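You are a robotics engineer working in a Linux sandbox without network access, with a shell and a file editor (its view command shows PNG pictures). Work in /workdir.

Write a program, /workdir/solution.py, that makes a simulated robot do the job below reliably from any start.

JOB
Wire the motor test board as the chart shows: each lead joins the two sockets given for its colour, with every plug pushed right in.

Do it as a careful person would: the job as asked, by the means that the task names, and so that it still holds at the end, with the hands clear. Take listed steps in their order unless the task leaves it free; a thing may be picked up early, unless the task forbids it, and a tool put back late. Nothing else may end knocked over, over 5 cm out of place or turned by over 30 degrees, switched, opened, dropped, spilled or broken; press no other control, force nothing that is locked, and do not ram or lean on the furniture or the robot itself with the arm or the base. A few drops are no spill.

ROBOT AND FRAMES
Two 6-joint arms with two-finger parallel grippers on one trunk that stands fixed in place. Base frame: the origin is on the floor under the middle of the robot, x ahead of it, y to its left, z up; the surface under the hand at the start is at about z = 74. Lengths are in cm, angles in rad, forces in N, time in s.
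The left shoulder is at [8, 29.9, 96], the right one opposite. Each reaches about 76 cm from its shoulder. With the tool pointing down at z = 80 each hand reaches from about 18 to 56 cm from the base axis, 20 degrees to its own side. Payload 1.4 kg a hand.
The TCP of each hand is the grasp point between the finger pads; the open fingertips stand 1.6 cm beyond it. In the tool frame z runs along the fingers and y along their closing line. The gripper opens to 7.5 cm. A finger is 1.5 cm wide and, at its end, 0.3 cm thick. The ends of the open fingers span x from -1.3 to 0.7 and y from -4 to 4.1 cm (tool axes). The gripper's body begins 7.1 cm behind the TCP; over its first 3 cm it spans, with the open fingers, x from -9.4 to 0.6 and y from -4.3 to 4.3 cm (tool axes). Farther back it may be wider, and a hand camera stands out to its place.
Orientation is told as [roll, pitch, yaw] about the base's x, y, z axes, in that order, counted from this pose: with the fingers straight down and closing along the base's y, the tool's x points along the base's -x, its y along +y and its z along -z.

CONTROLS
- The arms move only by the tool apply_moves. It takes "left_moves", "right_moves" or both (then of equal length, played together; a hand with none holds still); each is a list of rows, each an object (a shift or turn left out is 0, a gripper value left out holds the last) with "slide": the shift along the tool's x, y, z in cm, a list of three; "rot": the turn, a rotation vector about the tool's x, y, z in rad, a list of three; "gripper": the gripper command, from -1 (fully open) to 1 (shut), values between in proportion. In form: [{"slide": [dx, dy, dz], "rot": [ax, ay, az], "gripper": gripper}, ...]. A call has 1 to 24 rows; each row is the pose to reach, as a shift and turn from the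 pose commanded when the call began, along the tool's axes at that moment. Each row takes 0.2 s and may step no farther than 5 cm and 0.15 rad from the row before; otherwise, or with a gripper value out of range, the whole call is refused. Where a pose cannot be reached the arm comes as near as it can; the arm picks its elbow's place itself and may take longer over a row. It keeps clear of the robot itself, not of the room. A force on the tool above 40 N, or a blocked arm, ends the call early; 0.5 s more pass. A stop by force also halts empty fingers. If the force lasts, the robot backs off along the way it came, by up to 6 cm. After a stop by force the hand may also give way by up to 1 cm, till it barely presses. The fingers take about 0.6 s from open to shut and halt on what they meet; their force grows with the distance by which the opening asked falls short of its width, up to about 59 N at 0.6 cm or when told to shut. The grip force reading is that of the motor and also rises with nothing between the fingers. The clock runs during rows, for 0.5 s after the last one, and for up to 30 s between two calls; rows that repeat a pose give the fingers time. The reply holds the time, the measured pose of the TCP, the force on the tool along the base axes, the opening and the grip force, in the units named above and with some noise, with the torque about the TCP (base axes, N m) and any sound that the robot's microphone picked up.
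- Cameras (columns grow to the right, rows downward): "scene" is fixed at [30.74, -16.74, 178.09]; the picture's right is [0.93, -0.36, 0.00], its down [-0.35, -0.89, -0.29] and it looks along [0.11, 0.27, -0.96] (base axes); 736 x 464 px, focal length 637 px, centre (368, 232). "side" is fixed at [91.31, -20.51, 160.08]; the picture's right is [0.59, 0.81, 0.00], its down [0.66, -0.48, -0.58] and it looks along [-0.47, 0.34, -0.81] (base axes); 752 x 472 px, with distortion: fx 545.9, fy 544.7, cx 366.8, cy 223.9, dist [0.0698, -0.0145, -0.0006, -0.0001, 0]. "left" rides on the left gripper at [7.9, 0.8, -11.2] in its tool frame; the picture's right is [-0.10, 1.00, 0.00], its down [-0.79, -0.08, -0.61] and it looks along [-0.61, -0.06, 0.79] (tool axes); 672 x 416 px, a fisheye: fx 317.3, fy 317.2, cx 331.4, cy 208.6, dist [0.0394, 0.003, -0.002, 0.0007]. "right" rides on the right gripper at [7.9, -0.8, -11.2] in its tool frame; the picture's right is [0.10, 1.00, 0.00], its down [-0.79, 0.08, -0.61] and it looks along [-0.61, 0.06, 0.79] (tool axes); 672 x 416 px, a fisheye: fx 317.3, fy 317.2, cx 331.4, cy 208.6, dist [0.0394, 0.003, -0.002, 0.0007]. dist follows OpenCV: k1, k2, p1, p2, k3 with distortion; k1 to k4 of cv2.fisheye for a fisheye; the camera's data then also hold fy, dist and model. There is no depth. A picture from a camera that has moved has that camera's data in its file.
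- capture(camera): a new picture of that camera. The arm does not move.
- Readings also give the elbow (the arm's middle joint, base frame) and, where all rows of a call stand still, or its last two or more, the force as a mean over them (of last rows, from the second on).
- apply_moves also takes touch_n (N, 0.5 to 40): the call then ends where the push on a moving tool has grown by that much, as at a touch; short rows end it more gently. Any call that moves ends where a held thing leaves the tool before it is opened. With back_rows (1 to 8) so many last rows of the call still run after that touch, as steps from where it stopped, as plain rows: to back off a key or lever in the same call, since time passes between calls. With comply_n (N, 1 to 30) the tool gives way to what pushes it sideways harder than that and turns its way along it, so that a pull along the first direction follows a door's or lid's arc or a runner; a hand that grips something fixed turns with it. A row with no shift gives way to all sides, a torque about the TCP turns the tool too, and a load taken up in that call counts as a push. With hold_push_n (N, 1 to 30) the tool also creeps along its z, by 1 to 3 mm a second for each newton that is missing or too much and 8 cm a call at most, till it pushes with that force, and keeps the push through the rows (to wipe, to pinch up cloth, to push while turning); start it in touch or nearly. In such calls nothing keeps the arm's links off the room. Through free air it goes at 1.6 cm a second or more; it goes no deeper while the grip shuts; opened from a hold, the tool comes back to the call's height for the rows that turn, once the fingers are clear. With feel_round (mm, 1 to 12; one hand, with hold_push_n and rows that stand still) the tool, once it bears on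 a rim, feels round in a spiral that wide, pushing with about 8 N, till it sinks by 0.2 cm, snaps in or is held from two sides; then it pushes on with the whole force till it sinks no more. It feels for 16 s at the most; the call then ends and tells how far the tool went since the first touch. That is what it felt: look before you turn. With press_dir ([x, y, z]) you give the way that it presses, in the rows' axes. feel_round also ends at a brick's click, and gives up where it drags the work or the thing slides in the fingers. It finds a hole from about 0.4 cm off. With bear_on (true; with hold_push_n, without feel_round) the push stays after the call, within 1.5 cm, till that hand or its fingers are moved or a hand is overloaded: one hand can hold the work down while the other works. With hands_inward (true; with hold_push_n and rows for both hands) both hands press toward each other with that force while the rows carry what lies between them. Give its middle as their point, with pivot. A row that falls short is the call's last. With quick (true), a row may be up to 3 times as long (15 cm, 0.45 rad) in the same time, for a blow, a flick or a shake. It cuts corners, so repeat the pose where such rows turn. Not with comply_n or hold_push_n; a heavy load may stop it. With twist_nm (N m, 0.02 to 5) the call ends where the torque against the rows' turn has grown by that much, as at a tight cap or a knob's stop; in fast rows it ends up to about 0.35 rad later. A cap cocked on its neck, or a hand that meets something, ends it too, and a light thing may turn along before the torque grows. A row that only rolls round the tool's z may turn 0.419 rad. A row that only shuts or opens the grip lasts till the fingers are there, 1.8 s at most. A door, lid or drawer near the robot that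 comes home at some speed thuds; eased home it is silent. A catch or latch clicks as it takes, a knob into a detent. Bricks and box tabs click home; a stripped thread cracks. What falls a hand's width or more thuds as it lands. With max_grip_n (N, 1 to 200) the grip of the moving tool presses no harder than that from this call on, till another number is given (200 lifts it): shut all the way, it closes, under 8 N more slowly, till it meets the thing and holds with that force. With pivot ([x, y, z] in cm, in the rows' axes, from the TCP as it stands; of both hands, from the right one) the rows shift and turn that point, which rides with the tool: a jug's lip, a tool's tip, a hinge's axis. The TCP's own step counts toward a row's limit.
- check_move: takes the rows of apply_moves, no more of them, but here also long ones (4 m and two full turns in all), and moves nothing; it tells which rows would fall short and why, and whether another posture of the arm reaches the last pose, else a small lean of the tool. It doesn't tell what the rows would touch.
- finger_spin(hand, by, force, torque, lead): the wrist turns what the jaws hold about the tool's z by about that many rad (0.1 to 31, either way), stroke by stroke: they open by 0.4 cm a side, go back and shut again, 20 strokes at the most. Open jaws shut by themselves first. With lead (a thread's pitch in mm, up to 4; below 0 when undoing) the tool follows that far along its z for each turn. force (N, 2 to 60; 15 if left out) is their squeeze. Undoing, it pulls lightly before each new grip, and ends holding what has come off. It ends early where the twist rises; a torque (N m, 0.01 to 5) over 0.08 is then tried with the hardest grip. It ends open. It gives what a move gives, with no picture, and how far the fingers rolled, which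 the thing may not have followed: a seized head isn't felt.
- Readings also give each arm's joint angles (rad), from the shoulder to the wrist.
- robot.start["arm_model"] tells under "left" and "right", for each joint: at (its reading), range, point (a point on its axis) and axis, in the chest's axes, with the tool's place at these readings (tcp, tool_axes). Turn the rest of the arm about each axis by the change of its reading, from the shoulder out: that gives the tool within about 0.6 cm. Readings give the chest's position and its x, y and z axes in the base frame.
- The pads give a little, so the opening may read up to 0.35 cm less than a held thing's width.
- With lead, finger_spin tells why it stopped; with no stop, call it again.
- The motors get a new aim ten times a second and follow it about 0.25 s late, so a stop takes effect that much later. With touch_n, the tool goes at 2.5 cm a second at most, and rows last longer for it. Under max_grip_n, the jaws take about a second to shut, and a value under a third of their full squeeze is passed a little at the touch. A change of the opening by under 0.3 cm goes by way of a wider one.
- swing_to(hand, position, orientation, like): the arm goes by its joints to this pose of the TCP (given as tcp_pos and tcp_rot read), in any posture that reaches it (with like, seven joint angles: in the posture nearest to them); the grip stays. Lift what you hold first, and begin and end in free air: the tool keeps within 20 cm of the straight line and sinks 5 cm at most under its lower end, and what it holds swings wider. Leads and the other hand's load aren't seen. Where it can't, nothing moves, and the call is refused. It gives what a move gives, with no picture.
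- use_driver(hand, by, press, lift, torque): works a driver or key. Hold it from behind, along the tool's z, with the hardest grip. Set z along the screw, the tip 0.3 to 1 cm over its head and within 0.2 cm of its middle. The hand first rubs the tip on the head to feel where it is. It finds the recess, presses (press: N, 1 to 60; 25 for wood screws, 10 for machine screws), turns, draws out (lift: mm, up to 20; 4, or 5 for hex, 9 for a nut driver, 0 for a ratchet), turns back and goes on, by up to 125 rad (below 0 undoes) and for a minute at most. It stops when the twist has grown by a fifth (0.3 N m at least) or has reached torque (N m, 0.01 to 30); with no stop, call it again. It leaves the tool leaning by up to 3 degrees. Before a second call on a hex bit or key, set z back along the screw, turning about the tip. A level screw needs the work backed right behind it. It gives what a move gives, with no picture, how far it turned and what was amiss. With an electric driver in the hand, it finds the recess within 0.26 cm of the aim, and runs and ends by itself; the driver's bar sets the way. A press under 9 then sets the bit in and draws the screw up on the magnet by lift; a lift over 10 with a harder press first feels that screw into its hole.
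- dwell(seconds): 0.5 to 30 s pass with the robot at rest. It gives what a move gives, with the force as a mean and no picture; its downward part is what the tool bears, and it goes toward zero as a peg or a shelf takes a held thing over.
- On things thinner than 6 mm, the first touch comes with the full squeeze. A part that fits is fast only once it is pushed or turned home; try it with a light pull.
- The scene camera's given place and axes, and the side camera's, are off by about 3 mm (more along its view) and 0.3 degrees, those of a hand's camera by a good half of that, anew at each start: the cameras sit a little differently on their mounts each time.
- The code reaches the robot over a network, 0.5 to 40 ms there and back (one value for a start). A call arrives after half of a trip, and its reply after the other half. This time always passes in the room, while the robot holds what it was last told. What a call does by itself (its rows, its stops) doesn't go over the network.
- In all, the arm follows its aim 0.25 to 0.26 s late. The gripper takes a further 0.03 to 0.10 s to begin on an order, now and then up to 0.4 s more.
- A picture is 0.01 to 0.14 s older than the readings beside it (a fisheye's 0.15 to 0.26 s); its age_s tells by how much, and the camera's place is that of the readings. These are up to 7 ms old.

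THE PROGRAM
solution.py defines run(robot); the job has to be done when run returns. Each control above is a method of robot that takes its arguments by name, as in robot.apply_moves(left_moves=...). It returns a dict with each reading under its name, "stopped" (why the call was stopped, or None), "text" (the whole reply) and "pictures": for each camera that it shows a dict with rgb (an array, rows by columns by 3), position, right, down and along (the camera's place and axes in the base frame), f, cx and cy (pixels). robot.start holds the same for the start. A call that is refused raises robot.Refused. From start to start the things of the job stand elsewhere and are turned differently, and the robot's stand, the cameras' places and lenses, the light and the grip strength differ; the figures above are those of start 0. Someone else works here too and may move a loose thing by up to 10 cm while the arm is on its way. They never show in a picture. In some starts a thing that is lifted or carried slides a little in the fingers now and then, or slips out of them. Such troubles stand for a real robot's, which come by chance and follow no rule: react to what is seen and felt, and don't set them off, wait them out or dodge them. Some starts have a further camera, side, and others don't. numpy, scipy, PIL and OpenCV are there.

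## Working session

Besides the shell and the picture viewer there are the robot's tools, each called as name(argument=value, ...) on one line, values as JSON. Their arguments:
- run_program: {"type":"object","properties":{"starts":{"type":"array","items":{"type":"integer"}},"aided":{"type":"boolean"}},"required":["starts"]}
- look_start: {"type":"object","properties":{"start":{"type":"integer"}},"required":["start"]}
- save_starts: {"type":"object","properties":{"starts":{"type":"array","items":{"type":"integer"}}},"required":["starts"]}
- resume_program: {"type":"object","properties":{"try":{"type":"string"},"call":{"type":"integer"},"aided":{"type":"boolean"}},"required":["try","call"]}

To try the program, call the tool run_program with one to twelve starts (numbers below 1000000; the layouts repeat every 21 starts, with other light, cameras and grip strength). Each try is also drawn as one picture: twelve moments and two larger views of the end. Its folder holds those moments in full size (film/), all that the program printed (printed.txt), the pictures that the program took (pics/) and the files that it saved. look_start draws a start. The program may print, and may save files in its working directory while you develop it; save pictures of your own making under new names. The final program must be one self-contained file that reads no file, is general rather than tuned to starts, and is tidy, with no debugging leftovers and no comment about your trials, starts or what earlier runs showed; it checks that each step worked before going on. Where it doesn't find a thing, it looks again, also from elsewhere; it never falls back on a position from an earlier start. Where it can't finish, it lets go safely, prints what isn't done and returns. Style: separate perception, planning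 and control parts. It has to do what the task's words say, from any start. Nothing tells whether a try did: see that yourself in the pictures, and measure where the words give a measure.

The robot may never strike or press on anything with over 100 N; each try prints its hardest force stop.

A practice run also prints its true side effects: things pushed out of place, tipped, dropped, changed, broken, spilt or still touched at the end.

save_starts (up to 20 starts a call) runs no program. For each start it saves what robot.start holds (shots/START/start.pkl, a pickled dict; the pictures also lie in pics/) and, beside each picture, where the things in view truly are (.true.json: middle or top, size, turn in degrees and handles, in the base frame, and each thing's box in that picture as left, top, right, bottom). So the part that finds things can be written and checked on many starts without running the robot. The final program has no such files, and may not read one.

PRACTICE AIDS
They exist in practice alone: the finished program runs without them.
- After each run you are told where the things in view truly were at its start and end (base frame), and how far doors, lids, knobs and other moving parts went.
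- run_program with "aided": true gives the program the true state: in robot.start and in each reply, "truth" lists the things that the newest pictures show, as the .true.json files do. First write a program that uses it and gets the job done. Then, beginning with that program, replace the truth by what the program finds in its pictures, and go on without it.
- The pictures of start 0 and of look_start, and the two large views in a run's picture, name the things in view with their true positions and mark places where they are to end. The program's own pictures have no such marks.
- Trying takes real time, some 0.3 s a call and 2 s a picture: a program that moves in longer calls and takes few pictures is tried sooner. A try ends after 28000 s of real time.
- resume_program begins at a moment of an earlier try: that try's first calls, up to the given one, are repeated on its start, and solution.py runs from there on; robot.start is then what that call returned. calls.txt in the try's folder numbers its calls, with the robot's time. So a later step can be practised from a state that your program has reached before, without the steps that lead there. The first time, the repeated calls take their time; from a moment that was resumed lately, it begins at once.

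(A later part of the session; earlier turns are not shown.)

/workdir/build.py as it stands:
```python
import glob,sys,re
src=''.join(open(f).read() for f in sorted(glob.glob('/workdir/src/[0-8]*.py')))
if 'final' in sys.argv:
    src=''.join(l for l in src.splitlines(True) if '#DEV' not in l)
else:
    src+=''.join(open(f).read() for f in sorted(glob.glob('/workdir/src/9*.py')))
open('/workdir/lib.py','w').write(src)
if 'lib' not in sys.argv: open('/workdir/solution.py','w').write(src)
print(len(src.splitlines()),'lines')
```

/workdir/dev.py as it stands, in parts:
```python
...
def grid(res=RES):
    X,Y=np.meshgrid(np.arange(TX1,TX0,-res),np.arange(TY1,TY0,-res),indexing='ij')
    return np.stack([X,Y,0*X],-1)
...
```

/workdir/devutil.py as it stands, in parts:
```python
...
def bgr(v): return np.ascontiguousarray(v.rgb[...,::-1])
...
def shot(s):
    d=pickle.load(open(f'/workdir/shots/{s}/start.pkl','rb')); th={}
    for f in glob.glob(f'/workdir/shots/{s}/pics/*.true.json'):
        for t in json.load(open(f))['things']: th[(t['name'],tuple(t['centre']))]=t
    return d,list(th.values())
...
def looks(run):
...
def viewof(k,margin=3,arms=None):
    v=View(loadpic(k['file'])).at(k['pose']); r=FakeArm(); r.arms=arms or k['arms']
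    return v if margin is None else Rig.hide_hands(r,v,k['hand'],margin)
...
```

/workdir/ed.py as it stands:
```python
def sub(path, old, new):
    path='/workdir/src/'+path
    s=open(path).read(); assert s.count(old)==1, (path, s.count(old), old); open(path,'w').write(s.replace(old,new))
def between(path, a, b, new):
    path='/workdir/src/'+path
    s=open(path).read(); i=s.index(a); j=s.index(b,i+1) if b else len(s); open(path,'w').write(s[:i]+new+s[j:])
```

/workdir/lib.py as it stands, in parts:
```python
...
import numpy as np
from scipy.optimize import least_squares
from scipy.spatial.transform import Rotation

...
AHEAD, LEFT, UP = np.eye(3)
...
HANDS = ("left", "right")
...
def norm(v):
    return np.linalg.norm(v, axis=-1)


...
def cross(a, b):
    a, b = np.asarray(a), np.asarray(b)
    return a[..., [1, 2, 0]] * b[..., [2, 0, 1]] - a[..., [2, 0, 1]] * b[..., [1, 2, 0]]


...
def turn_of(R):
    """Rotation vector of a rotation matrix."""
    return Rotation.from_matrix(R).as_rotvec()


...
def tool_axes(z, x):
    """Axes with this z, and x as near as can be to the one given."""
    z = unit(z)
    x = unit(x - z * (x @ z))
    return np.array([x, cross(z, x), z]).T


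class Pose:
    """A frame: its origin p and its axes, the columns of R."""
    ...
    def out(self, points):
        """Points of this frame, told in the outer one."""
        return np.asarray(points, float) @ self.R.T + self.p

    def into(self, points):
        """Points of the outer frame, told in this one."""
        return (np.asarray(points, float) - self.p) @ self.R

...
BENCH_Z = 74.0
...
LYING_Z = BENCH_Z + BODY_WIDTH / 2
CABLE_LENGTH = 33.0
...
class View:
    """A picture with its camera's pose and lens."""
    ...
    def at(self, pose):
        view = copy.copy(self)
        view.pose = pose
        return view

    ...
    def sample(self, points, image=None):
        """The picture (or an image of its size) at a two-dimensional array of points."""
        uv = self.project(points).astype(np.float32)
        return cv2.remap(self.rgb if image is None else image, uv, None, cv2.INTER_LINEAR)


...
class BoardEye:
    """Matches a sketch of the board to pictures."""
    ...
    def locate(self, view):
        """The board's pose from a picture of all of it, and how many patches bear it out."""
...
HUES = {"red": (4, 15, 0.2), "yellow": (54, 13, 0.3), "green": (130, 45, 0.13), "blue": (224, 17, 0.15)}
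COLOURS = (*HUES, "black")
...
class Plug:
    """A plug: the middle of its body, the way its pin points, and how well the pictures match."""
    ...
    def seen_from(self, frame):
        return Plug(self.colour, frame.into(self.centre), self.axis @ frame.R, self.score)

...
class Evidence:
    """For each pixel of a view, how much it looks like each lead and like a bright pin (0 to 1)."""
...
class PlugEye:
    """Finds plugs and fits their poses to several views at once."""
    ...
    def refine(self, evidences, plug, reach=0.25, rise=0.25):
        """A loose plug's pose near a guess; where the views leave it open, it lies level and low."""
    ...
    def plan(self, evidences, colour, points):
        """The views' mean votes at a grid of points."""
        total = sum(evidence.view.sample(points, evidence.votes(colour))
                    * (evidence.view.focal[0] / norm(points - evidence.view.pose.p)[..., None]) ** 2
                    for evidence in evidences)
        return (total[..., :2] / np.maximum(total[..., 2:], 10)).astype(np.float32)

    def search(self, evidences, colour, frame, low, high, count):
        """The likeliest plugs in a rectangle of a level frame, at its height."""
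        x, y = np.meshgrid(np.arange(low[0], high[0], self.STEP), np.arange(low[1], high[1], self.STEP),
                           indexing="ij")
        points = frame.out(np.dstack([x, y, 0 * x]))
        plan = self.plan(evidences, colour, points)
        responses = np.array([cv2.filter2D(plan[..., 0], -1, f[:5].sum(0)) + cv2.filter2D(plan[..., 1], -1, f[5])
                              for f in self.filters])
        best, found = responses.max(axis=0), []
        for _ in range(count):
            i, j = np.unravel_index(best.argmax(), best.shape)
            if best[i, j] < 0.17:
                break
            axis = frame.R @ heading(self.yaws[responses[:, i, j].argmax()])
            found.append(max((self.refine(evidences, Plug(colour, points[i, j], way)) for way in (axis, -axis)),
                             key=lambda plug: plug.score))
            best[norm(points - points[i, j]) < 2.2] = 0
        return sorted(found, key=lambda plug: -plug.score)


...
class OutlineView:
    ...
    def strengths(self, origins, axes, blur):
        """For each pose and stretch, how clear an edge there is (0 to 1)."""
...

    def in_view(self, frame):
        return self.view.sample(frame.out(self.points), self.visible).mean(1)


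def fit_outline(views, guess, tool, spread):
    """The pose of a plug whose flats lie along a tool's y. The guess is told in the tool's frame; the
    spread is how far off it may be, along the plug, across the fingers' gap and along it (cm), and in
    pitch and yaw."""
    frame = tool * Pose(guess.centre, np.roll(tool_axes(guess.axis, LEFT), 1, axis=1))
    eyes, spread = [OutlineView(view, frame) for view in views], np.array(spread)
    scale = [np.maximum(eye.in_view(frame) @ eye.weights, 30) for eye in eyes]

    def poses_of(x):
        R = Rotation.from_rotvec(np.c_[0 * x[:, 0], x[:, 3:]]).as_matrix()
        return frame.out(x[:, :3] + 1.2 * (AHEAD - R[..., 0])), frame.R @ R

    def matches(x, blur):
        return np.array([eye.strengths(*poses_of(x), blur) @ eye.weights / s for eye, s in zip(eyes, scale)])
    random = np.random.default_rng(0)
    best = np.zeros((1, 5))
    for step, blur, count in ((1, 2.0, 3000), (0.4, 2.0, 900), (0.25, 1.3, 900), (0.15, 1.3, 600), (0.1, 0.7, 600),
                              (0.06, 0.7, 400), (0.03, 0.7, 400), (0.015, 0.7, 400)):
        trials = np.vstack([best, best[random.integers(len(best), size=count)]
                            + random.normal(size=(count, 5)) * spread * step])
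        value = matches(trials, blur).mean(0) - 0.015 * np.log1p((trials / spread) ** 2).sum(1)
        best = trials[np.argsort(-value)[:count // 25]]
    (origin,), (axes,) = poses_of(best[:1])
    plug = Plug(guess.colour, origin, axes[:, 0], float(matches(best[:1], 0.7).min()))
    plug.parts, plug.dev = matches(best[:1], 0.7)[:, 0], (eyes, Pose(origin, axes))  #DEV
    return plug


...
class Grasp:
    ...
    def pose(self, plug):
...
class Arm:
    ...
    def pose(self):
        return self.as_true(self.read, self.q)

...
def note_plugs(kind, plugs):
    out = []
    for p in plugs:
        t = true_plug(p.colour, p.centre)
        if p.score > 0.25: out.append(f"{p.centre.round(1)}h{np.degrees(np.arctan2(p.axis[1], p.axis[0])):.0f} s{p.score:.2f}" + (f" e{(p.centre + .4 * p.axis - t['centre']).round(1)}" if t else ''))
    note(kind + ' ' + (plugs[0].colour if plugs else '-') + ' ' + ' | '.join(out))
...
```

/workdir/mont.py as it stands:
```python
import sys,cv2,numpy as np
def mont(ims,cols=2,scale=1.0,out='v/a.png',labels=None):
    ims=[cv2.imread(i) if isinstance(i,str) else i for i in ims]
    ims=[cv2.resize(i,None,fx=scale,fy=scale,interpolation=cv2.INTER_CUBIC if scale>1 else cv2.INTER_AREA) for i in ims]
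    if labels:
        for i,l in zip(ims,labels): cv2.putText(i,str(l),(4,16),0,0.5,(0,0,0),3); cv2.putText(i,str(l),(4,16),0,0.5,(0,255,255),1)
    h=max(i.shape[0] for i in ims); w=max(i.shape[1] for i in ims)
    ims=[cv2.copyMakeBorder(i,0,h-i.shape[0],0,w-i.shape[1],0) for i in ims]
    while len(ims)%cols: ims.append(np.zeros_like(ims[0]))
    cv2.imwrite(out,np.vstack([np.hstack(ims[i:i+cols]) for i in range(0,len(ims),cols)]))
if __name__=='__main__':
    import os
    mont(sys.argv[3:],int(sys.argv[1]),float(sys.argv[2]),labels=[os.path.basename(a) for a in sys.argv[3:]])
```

View /workdir/v/a.png

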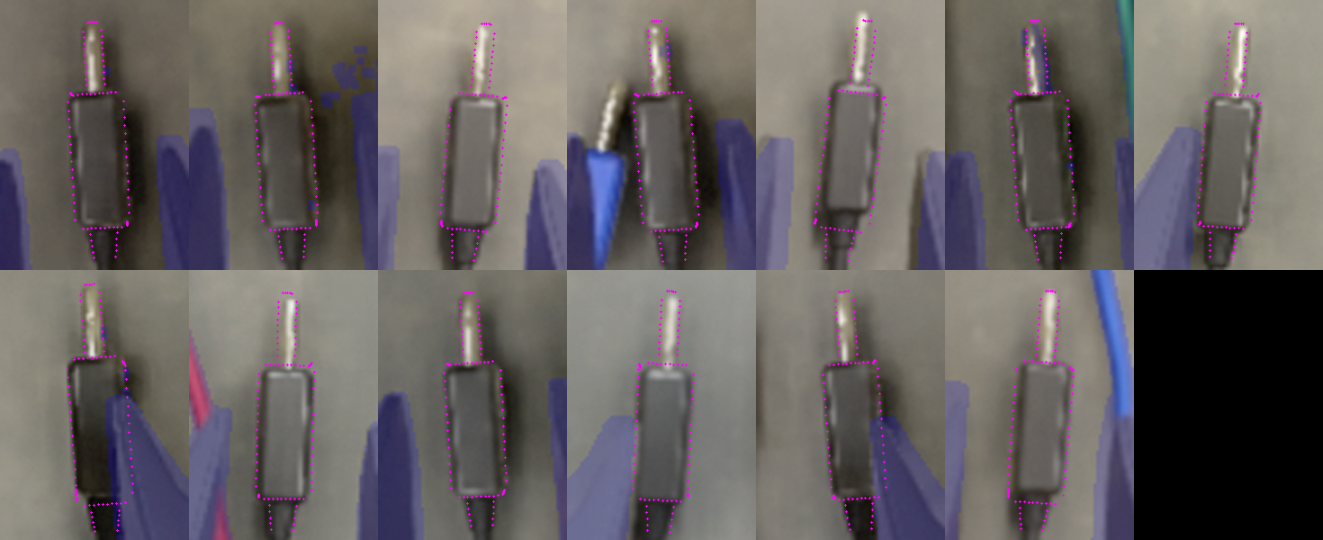

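```bash
cd /workdir; cat > src/24_leads.py <<'E'


# ----------------------------------------------------------------------------------------------
# Perception: leads
# ----------------------------------------------------------------------------------------------

@dataclass
class Lead:
    """A lead on the bench: its plugs (the left one first), points along it from one to the other,
    and how clearly its colour shows at each of them."""
    plugs: list
    line: np.ndarray
    showing: np.ndarray

    def balls(self):
        """Centres and radii of balls that fill it."""
        along = np.r_[np.linspace(-1.0, 1.0, 5), -1.9, 1.9, 2.4, 2.9]
        ends = [np.c_[plug.centre + np.outer(along, plug.axis), np.where(np.abs(along) < 1.5, 0.62, 0.25)]
                for plug in self.plugs]
        return np.vstack(ends + [np.c_[self.line[:, :2], np.tile((BENCH_Z + 0.2, 0.2), (len(self.line), 1))]])

    def lies_under(self, other):
        """Whether the two cross, and this is the one whose colour breaks off there."""
        gaps = norm(self.line[:, None] - other.line)
        runs, count = ndimage.label(gaps.min(1) < 0.6)
        for run in ndimage.find_objects(runs, count):
            ends = self.line[[max(run[0].start - 1, 0), min(run[0].stop, len(self.line) - 1)]]
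            nearest = np.clip(norm(ends[:, None] - other.line).argmin(1), 2, len(other.line) - 3)
            sides = cross(other.line[nearest + 2] - other.line[nearest - 2], ends - other.line[nearest])[:, 2]
            if sides.prod() < 0 and self.showing[run].min() < other.showing[gaps[run].min(0) < 0.6].min():
                return True
        return False


class LeadEye:
    """Finds leads on the bench: two plugs of a colour with the right length of cable between them."""

    LOW, HIGH = (-36, -46), (-3, 36)  # of the stretch of bench that is searched, in the board frame

    def __init__(self, plug_eye, board):
        self.plug_eye = plug_eye
        self.frame = Pose(np.r_[board.p[:2], LYING_Z + 0.1], board.R)
        x, y = np.meshgrid(*map(np.arange, self.LOW, self.HIGH, [PlugEye.STEP] * 2), indexing="ij")
        self.grid = self.frame.out(np.dstack([x, y, 0 * x - 0.35]))
        cells = np.arange(x.size).reshape(x.shape)
        links = [(cells[:-1], cells[1:]), (cells[:, :-1], cells[:, 1:]), (cells[:-1, :-1], cells[1:, 1:]),
                 (cells[:-1, 1:], cells[1:, :-1])]
        self.links = np.hstack([(a.ravel(), b.ravel()) for a, b in links])

    def _cell(self, point):
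        return int(norm((self.grid - point)[..., :2]).argmin())

    def find(self, evidences, colour):
        """The lead of this colour, or None."""
        plugs = self.plug_eye.search(evidences, colour, self.frame, self.LOW, self.HIGH, 7 if colour == "black" else 4)
        note_plugs("found", plugs)  #DEV
        shows = self.plug_eye.plan(evidences, colour, self.grid)[..., 0] + 0.5
        points, toll = self.grid.reshape(-1, 3), 1 + 8 * (1 - shows.ravel()) ** 2
        a, b = self.links
        graph = sparse.csr_matrix(((toll[a] + toll[b]) * norm(points[a] - points[b]), (a, b)), (len(toll),) * 2)
        tails, best, lead = [self._cell(plug.tail) for plug in plugs], 1.3, None
        for i, first in enumerate(plugs[:-1]):
            before = csgraph.dijkstra(graph, False, tails[i], return_predecessors=True)[1]
            for j, second in enumerate(plugs[i + 1:], i + 1):
                path = [tails[j]]
                while before[path[-1]] >= 0:
                    path.append(before[path[-1]])
                cable = ndimage.uniform_filter1d(points[path], 5, axis=0, mode="nearest")
                length = norm(np.diff(cable, axis=0)).sum()
                score = (first.score + second.score + shows.ravel()[path].mean()
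                         - 0.15 * max(abs(length - CABLE_LENGTH) - 1.5, 0))
                if score > best:
                    best, lead = score, self._lead(second, cable, first, shows)
                    lead.dev = (score, length)  #DEV
        return lead

    def _lead(self, first, cable, last, shows):
        along = np.arange(1.2, -2.3, -0.2)[:, None]
        line = np.vstack([first.centre + along * first.axis, cable, last.centre + along[::-1] * last.axis])
        line[:, 2] = cable[0, 2]
        showing = ndimage.map_coordinates(shows, ((self.frame.into(line)[:, :2] - self.LOW) / PlugEye.STEP).T, order=1)
        if first.colour == "black":  # it never shows well next to a colour; that colour has to tell
            showing[:] = 0.5
        return Lead(sorted((first, last), key=lambda plug: -self.frame.into(plug.centre)[1]), line, showing)

    def find_again(self, view, plug):
        """A lying plug in a view from close by; None if it isn't about where it was."""
        evidence = Evidence(view, norm(plug.centre - view.pose.p))
        if plug.colour == "black":  # its shadow is as dark as itself, but has no sharp edge
            view, tool = view.at(view.pose), Pose(plug.centre, tool_axes(-UP, plug.axis))
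            coloured = np.max([evidence.maps[colour] for colour in HUES], axis=0) > 0.5
            view.hidden = view.hidden | ndimage.binary_dilation(coloured)
            found = fit_outline([view], plug.seen_from(tool), tool, (0.5, 0.5, 0.08, 0.04, 0.08))
        else:
            found = self.plug_eye.refine([evidence], plug, 0.5, 0.08)
        note_plugs("close", [found])  #DEV
        return found if found.score > 0.33 and norm(found.centre - plug.centre) < 2.2 else None
E
cat > /tmp/e3.py <<'E'
import sys; sys.path.insert(0,'/workdir')
from ed import *
sub('10_geometry.py','from scipy.optimize import least_squares\n','from scipy import ndimage, sparse\nfrom scipy.optimize import least_squares\nfrom scipy.sparse import csgraph\n')
sub('22_plugs.py','''        return sorted(found, key=lambda plug: -plug.score)
''','''        found.sort(key=lambda plug: -plug.score)
        return [plug for i, plug in enumerate(found)
                if plug.score > 0.25 and all(norm(plug.centre - other.centre) > 2.0 for other in found[:i])]
''')
sub('23_outline.py','''    plug = Plug(guess.colour, origin, axes[:, 0], float(matches(best[:1], 0.7).min()))
    plug.parts, plug.dev = matches(best[:1], 0.7)[:, 0], (eyes, Pose(origin, axes))  #DEV
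''','''    scores = [(eye.strengths(origin[None], axes[None], 0.7) @ eye.weights)[0] / eye.extent(Pose(origin, axes))
              for eye in eyes]
    plug = Plug(guess.colour, origin, axes[:, 0], float(min(scores)))
    plug.parts, plug.dev = np.array(scores), (eyes, Pose(origin, axes))  #DEV
''')
sub('23_outline.py','''    def in_view(self, frame):
        return self.view.sample(frame.out(self.points), self.visible).mean(1)
''','''    def extent(self, frame):
        """How much of the outline is in view, in pixels; no less than half of it."""
        in_view = self.view.sample(frame.out(self.points), self.visible).mean(1)
        return max(in_view @ self.weights, self.weights.sum() / 2)
''')
sub('23_outline.py','scale = [np.maximum(eye.in_view(frame) @ eye.weights, 30) for eye in eyes]','scale = [eye.extent(frame) for eye in eyes]')
E
python3 /tmp/e3.py; python3 build.py; cat > /tmp/b7.py <<'E'
import sys; sys.path.insert(0,'/workdir')
from devutil import *
import lib; lib.LOGF=open('/dev/null','w')
P=PlugEye(); ims=[]
for r in sorted(glob.glob('/workdir/runs/01[678]*')):
    L,K=looks(os.path.basename(r)); ks=list(K.values()); b=ks[0]['board']; off=b.p-np.r_[np.round((b.p[0]-4.5)/5)*5+4.5,np.round((b.p[1]-1.5)/5)*5+1.5,78]
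    t=time.time(); E=LeadEye(P,b); ev=[Evidence(viewof(q),40) for q in ks[:2]]; leads={c:E.find(ev,c) for c in COLOURS}; t=time.time()-t; out=''
    for c,l in leads.items():
        T=[np.array(t['centre'])+off for t in ks[1]['truth'] if t['name']==c+' plug']
        out+=f' {c} '+(f'{l.dev[0]:.2f} L{l.dev[1]:.1f} e'+'/'.join('%.1f'%min(norm(p.centre+.4*p.axis-t) for t in T) for p in l.plugs) if l else 'NONE')
    print(os.path.basename(r),'%.1fs'%t,out,[f'{a}<{c}' for a in leads for c in leads if a!=c and leads[a] and leads[c] and leads[a].lies_under(leads[c])])
    for k in ks[2:] if '018' in r else []:
        g=leads['black'].plugs[HANDS.index(k['hand'])]; T=[np.array(t['centre'])+off for t in ks[1]['truth'] if t['name']=='black plug']; o=''
        for d in (0,3,-3,4j,-4j):
            p=E.find_again(viewof(k,2),Plug('black',g.centre+(np.real(d),np.imag(d),0),g.axis)); o+=' | '+(f"{p.score:.2f} {min((p.centre+.4*p.axis-t for t in T),key=norm).round(2)}" if p else '-')
        print('     ',o)
E
python3 /tmp/b7.py
```

```text
1587 lines
016_start0 2.4s  red 2.75 L32.7 e0.1/0.1 yellow 2.68 L32.6 e0.1/0.0 green 2.65 L32.3 e0.1/0.1 blue 2.57 L32.7 e0.1/0.1 black 2.10 L32.5 e0.1/0.1 []
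017_start22 2.3s  red 2.72 L32.6 e0.1/0.1 yellow 2.69 L32.6 e0.1/0.1 green 2.67 L32.4 e0.1/0.1 blue 2.70 L32.6 e0.1/0.1 black 2.25 L32.2 e0.1/0.1 []
017_start24 2.3s  red 2.65 L32.3 e0.1/0.2 yellow 2.63 L32.5 e0.1/0.1 green 2.67 L32.3 e0.2/0.1 blue 2.58 L32.1 e0.1/0.3 black 2.14 L32.5 e0.1/0.4 ['blue<black']
017_start30 2.5s  red 2.75 L32.7 e0.1/0.1 yellow 2.71 L32.7 e0.1/0.1 green 2.64 L32.5 e0.1/0.1 blue 2.68 L32.4 e0.1/0.1 black 2.19 L32.7 e0.1/0.2 ['black<yellow']
017_start31 2.4s  red 2.70 L32.6 e0.1/0.1 yellow 2.69 L32.5 e0.1/0.2 green 2.65 L32.6 e0.1/0.1 blue 2.51 L32.4 e0.1/0.1 black 2.31 L32.5 e0.1/0.2 []
017_start32 2.4s  red 2.67 L32.5 e0.1/0.1 yellow 2.71 L32.4 e0.2/0.1 green 2.63 L32.5 e0.1/0.1 blue 2.65 L32.5 e0.1/0.1 black 2.31 L32.4 e0.1/0.0 ['red<yellow', 'black<red']
017_start34 2.4s  red 2.72 L32.6 e0.2/0.1 yellow 2.63 L32.7 e0.1/0.1 green 2.65 L32.5 e0.1/0.1 blue 2.66 L32.4 e0.2/0.1 black 2.11 L32.6 e0.0/0.1 ['red<black', 'blue<red', 'black<blue']
017_start36 2.4s  red 2.71 L32.7 e0.1/0.1 yellow 2.58 L32.5 e0.1/0.1 green 2.59 L32.5 e0.1/0.0 blue 2.67 L32.5 e0.1/0.1 black 2.35 L32.4 e0.0/0.2 ['yellow<green']
017_start40 2.4s  red 2.71 L32.7 e0.1/0.2 yellow 2.69 L32.6 e0.1/0.2 green 2.66 L32.3 e0.2/0.1 blue 2.69 L32.5 e0.2/0.1 black 2.31 L32.4 e0.3/0.0 []
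018_start10 2.5s  red 2.72 L32.6 e0.1/0.1 yellow 2.68 L32.5 e0.1/0.1 green 2.65 L32.6 e0.1/0.1 blue 2.55 L32.4 e0.1/0.0 black 2.35 L32.5 e0.1/0.1 []
       | 0.51 [0.01 0.01 0.04] | - | - | 0.35 [-1.58  5.37  0.04] | -
       | 0.51 [ 0.36 -0.15  0.03] | - | - | - | -
018_start13 2.5s  red 2.72 L32.6 e0.1/0.1 yellow 2.69 L32.6 e0.1/0.1 green 2.68 L32.5 e0.1/0.1 blue 2.59 L32.4 e0.1/0.1 black 2.15 L32.8 e0.2/0.1 ['red<black', 'blue<red', 'black<blue']
       | 0.60 [0.05 0.05 0.03] | - | - | - | 0.38 [-0.94 -4.99  0.07]
       | 0.48 [ 0.02 -0.21 -0.09] | - | - | 0.34 [ 0.9   3.76 -0.06] | -
018_start19 2.6s  red 2.62 L32.7 e0.1/0.1 yellow 2.67 L32.5 e0.1/0.1 green 2.67 L32.3 e0.1/0.1 blue 2.53 L32.5 e0.1/0.1 black 2.27 L32.6 e0.1/0.1 []
       | 0.52 [-0.07 -0.    0.04] | 0.68 [3.35 0.3  0.07] | 0.56 [-3.87 -0.79  0.05] | - | -
       | 0.46 [-0.02 -0.23  0.03] | 0.56 [3.91 0.13 0.04] | 0.49 [-3.18 -0.96  0.04] | 0.50 [0.22 4.35 0.01] | -
018_start3 2.5s  red 2.67 L32.4 e0.2/0.1 yellow 2.70 L32.4 e0.1/0.1 green 2.64 L32.5 e0.1/0.1 blue 2.62 L32.3 e0.1/0.1 black 2.12 L32.5 e0.1/0.3 ['blue<black']
       | 0.52 [0.06 0.06 0.05] | - | - | - | -
       | 0.48 [-0.   -0.07  0.02] | - | - | - | -
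018_start37 2.5s  red 2.68 L32.7 e0.1/0.2 yellow 2.67 L32.6 e0.1/0.1 green 2.67 L32.5 e0.2/0.1 blue 2.59 L32.5 e0.2/0.1 black 2.35 L32.5 e0.1/0.0 ['blue<red']
       | 0.55 [-0.1  -0.06  0.07] | 0.69 [ 4.12 -0.36  0.09] | 0.50 [-2.78  0.95  0.06] | - | -
       | 0.46 [ 0.06 -0.26  0.03] | 0.62 [ 4.63 -0.52 -0.  ] | 0.34 [-1.24 -0.31  0.03] | - | -
018_start9 2.5s  red 2.72 L32.7 e0.1/0.1 yellow 2.70 L32.7 e0.1/0.1 green 2.62 L32.4 e0.1/0.1 blue 2.65 L32.2 e0.1/0.2 black 2.18 L32.6 e0.1/0.2 ['black<yellow']
       | 0.54 [ 0.03 -0.    0.05] | - | - | - | 0.33 [-0.1  -3.36  0.03]
       | 0.47 [0.28 0.05 0.05] | - | - | 0.34 [-0.52  4.36  0.04] | -
```

```bash
cd /workdir; python3 - <<'E'
import sys; sys.path.insert(0,'/workdir')
from ed import *
sub('24_leads.py','ndimage.binary_dilation(coloured)','ndimage.binary_dilation(ndimage.binary_opening(coloured), iterations=4)')
E
python3 build.py; python3 /tmp/b7.py | grep '^  '; cat > /tmp/b8.py <<'E'
import sys; sys.path.insert(0,'/workdir')
from devutil import *
import lib; lib.LOGF=open('/dev/null','w')
ims=[]
for r,i,c in (('018_start13',1,(27.5,-14)),('018_start13',3,(27.5,-14)),('017_start34',1,(27.5,-14)),('018_start3',1,(35.5,-17))):
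    L,K=looks(r); ks=list(K.values()); v=viewof(ks[i])
    x,y=np.meshgrid(np.arange(4,-4,-.025),np.arange(12,-12,-.025),indexing='ij'); ims.append(np.ascontiguousarray(v.sample(np.dstack([x+c[0],y+c[1],0*x+74.4]))[...,::-1]))
L,K=looks('018_start13'); ks=list(K.values()); E=LeadEye(PlugEye(),ks[0]['board']); ev=[Evidence(viewof(q),40) for q in ks[:2]]; leads={c:E.find(ev,c) for c in ('red','blue','black')}
for a,b in (('red','black'),('blue','black'),('red','blue'),('blue','red')):
    g=norm(leads[a].line[:,None]-leads[b].line).min(1); print(a,b,leads[a].showing[g<.6].round(1),leads[a].line[g<.6][[0,-1],1])
mont(ims,1,1)
E
python3 /tmp/b8.py
```

```text
1587 lines
       | 0.51 [ 0.   -0.    0.05] | - | - | - | -
       | 0.51 [ 0.36 -0.15  0.03] | - | - | - | -
       | 0.59 [0.06 0.06 0.03] | - | - | - | 0.38 [-0.94 -4.99  0.07]
       | 0.48 [ 0.02 -0.21 -0.09] | - | - | 0.35 [ 0.9   3.77 -0.06] | -
       | 0.52 [-0.07 -0.    0.04] | 0.46 [3.72 0.18 0.02] | - | - | -
       | 0.46 [-0.02 -0.23  0.03] | - | - | 0.50 [0.22 4.35 0.01] | -
       | 0.52 [0.06 0.06 0.06] | - | - | - | -
       | 0.48 [-0.   -0.07  0.02] | - | - | - | -
       | 0.55 [-0.1  -0.06  0.07] | - | 0.51 [-2.78  1.09  0.06] | - | -
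       | 0.46 [ 0.06 -0.26  0.03] | - | - | - | -
       | 0.54 [ 0.02 -0.    0.05] | - | - | - | -
       | 0.47 [0.28 0.05 0.05] | - | - | 0.34 [-0.52  4.36  0.04] | -
red black [1.  0.8 0.4 0.  0.4 0.9] [-17.366 -16.366]
blue black [1. 1. 1. 1. 1. 1. 1. 1. 1. 1. 1. 1. 1. 1.] [-9.766 -7.167]
red blue [1.  0.9 0.8 0.8 0.8 0.9] [-14.965 -13.965]
blue red [0.5 0.  0.  0.1 0.6] [-14.764 -13.965]
```

View /workdir/v/a.png

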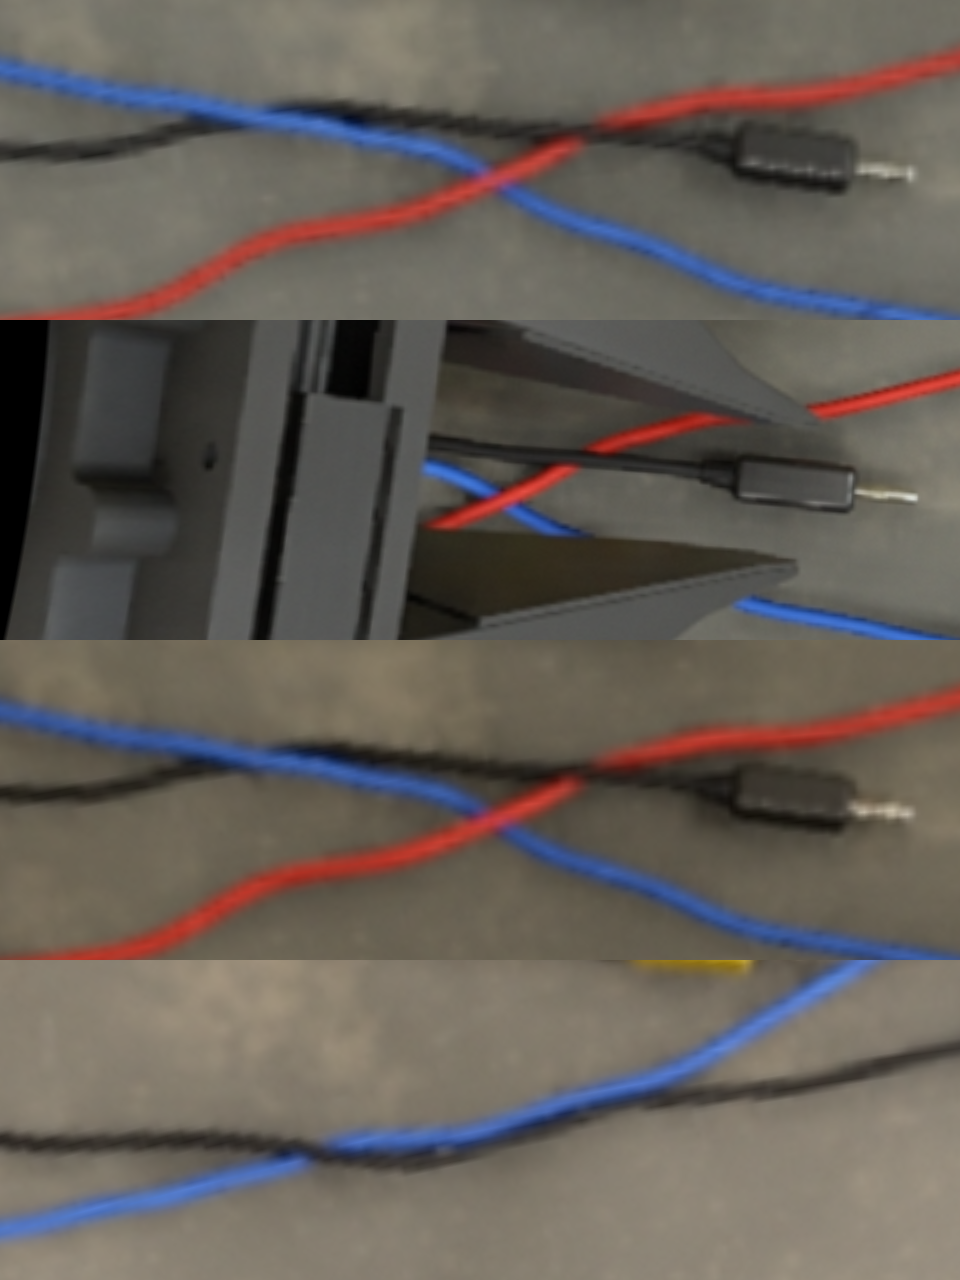

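```bash
cd /workdir; cat > /tmp/c1.py <<'E'
import sys; sys.path.insert(0,'/workdir')
from devutil import *
B={0:(54.5,11.5),1:(49.5,1.5),2:(54.5,1.5),3:(54.5,-3.5),4:(49.5,6.5),5:(54.5,1.5),6:(49.5,-3.5),7:(49.5,6.5),8:(44.5,6.5),9:(49.5,1.5),10:(54.5,11.5),11:(44.5,11.5),12:(44.5,11.5),13:(44.5,-3.5),14:(54.5,-3.5),15:(54.5,-8.5),16:(49.5,11.5),17:(54.5,1.5),18:(49.5,6.5),19:(49.5,1.5),20:(44.5,11.5)}
E=BoardEye(); ims=[]
for s in range(40):
    d,_=shot(s); o=''
    for c in ('scene','side'):
        if c in d['pictures']:
            b,n=E.locate(View(d['pictures'][c])); o+=f' {c} {n} {(b.p[:2]-B[s%21]).round(1)} {np.degrees(turn_of(b.R)[2]):.1f}'
            if c=='scene' and n<22: ims.append(bgr(View(d['pictures'][c])))
    print(s,o,end=' ;')
mont(ims,2,.9)
E
python3 /tmp/c1.py
```

```text
0  scene 34 [ 0.4 -0.2] -0.1 side 34 [-0.2 -0.3] 0.1 ;1  scene 34 [-0.7 -0.7] 0.2 side 22 [ 0.1 -0.7] 0.2 ;2  scene 26 [ 0.3 -1.3] 0.3 side 35 [-0.5 -0.1] 0.2 ;3  scene 34 [-0.   0.4] 0.2 side 35 [-0.5  0.3] -0.1 ;4  scene 34 [-0.   0.1] -0.3 side 34 [-0.1 -0.1] 0.2 ;5  scene 35 [ 0.4 -0.1] -0.1 side 35 [ 0.3 -0.1] 0.1 ;6  scene 27 [-0.   0.4] 0.1 side 31 [0.7 1.7] 0.3 ;7  scene 34 [-0.6  0.3] 0.5 side 35 [-0.6 -0.1] 0.2 ;8  scene 34 [ 0.2 -0.3] 0.0 side 32 [-0.5 -0.2] -0.1 ;9  scene 23 [0.3 0.8] 0.1 side 35 [-0.4  0.1] 0.0 ;10  scene 31 [ 0.1 -0.4] -0.1 side 34 [-0.1 -0.3] -0.0 ;11  scene 34 [-0.1  0.5] -0.2 side 32 [-0.5  0.2] 0.0 ;12  scene 34 [-0.3  0.2] 0.2 side 24 [0.3 0.6] 0.1 ;13  scene 21 [-0.4  0.1] 0.0 side 34 [-0.2  0.1] -0.1 ;14  scene 30 [-0.3 -0.1] -0.0 side 34 [-0.  -0.1] -0.0 ;15  scene 33 [-0.3 -0. ] -0.2 side 35 [0.1 0.1] -0.0 ;16  scene 30 [-0.1  0.1] 0.1 side 35 [-0.3  0.5] 0.2 ;17  scene 32 [-0.1  0.4] 0.1 side 35 [-0.6 -0.1] 0.1 ;18  scene 35 [ 0.1 -0.7]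 -0.2 side 32 [ 0.9 -0.6] -0.2 ;19  scene 0 [-0.1 -0.1] 0.0 side 28 [-0.  -0.4] 0.0 ;20  scene 31 [ 0.2 -0.5] -0.2 side 28 [0.2 0.3] -0.1 ;21  scene 26 [ 0.1 -0. ] 0.1 side 21 [ 0.3 -0.6] 0.1 ;22  scene 34 [0.6 0.3] 0.2 side 33 [-0.3 -0.2] -0.0 ;23  scene 32 [-0.3 -0. ] -0.2 side 29 [-0.1  0. ] 0.1 ;24  scene 33 [-0.  -0.7] 0.2 side 35 [0.4 0.2] -0.2 ;25  scene 32 [-0.2  0.3] -0.0 side 35 [-0.   0.6] 0.2 ;26  scene 35 [-0.1 -0.2] -0.1 side 34 [-0.1  0.7] 0.1 ;27  scene 35 [ 0.2 -0.3] 0.1 side 35 [-0.1 -0.2] 0.0 ;28  scene 35 [-0.3  0.2] 0.2 side 31 [0.6 0.5] -0.1 ;29  scene 32 [ 0.8 -0.6] -0.1 side 33 [ 0.3 -0.3] -0.0 ;30  scene 32 [ 0.  -0.1] -0.1 side 35 [0.4 0.2] -0.0 ;31  scene 34 [-0.1  0.2] 0.2 side 34 [-0.2  0.1] -0.0 ;32  scene 34 [0.3 0.2] 0.1 side 17 [0.1 0.2] -0.1 ;33  scene 22 [ 0.1 -0.5] 0.2 side 32 [-0.2  0.4] -0.0 ;34  scene 35 [-0.3  0.2] 0.2 side 17 [-0.3  0.3] 0.4 ;35  scene 35 [-0.6 -0.6] 0.2 side 35 [-0.3 -0.3] 0.2 ;36  scene 12 [ 0.4 -1.3] -0.1 side 32 [-0.2  0.4] 0.0 ;37  scene 11 [-1.2  0. ] -0.2 side 35 [-0.7 -0.1] 0.3 ;38  scene 35 [ 0.  -0.4] 0.2 side 25 [-0.3 -0.1] 0.2 ;39  scene 26 [0.1 0.1] 0.3 side 33 [-0.2  0.5] 0.1 ;
```

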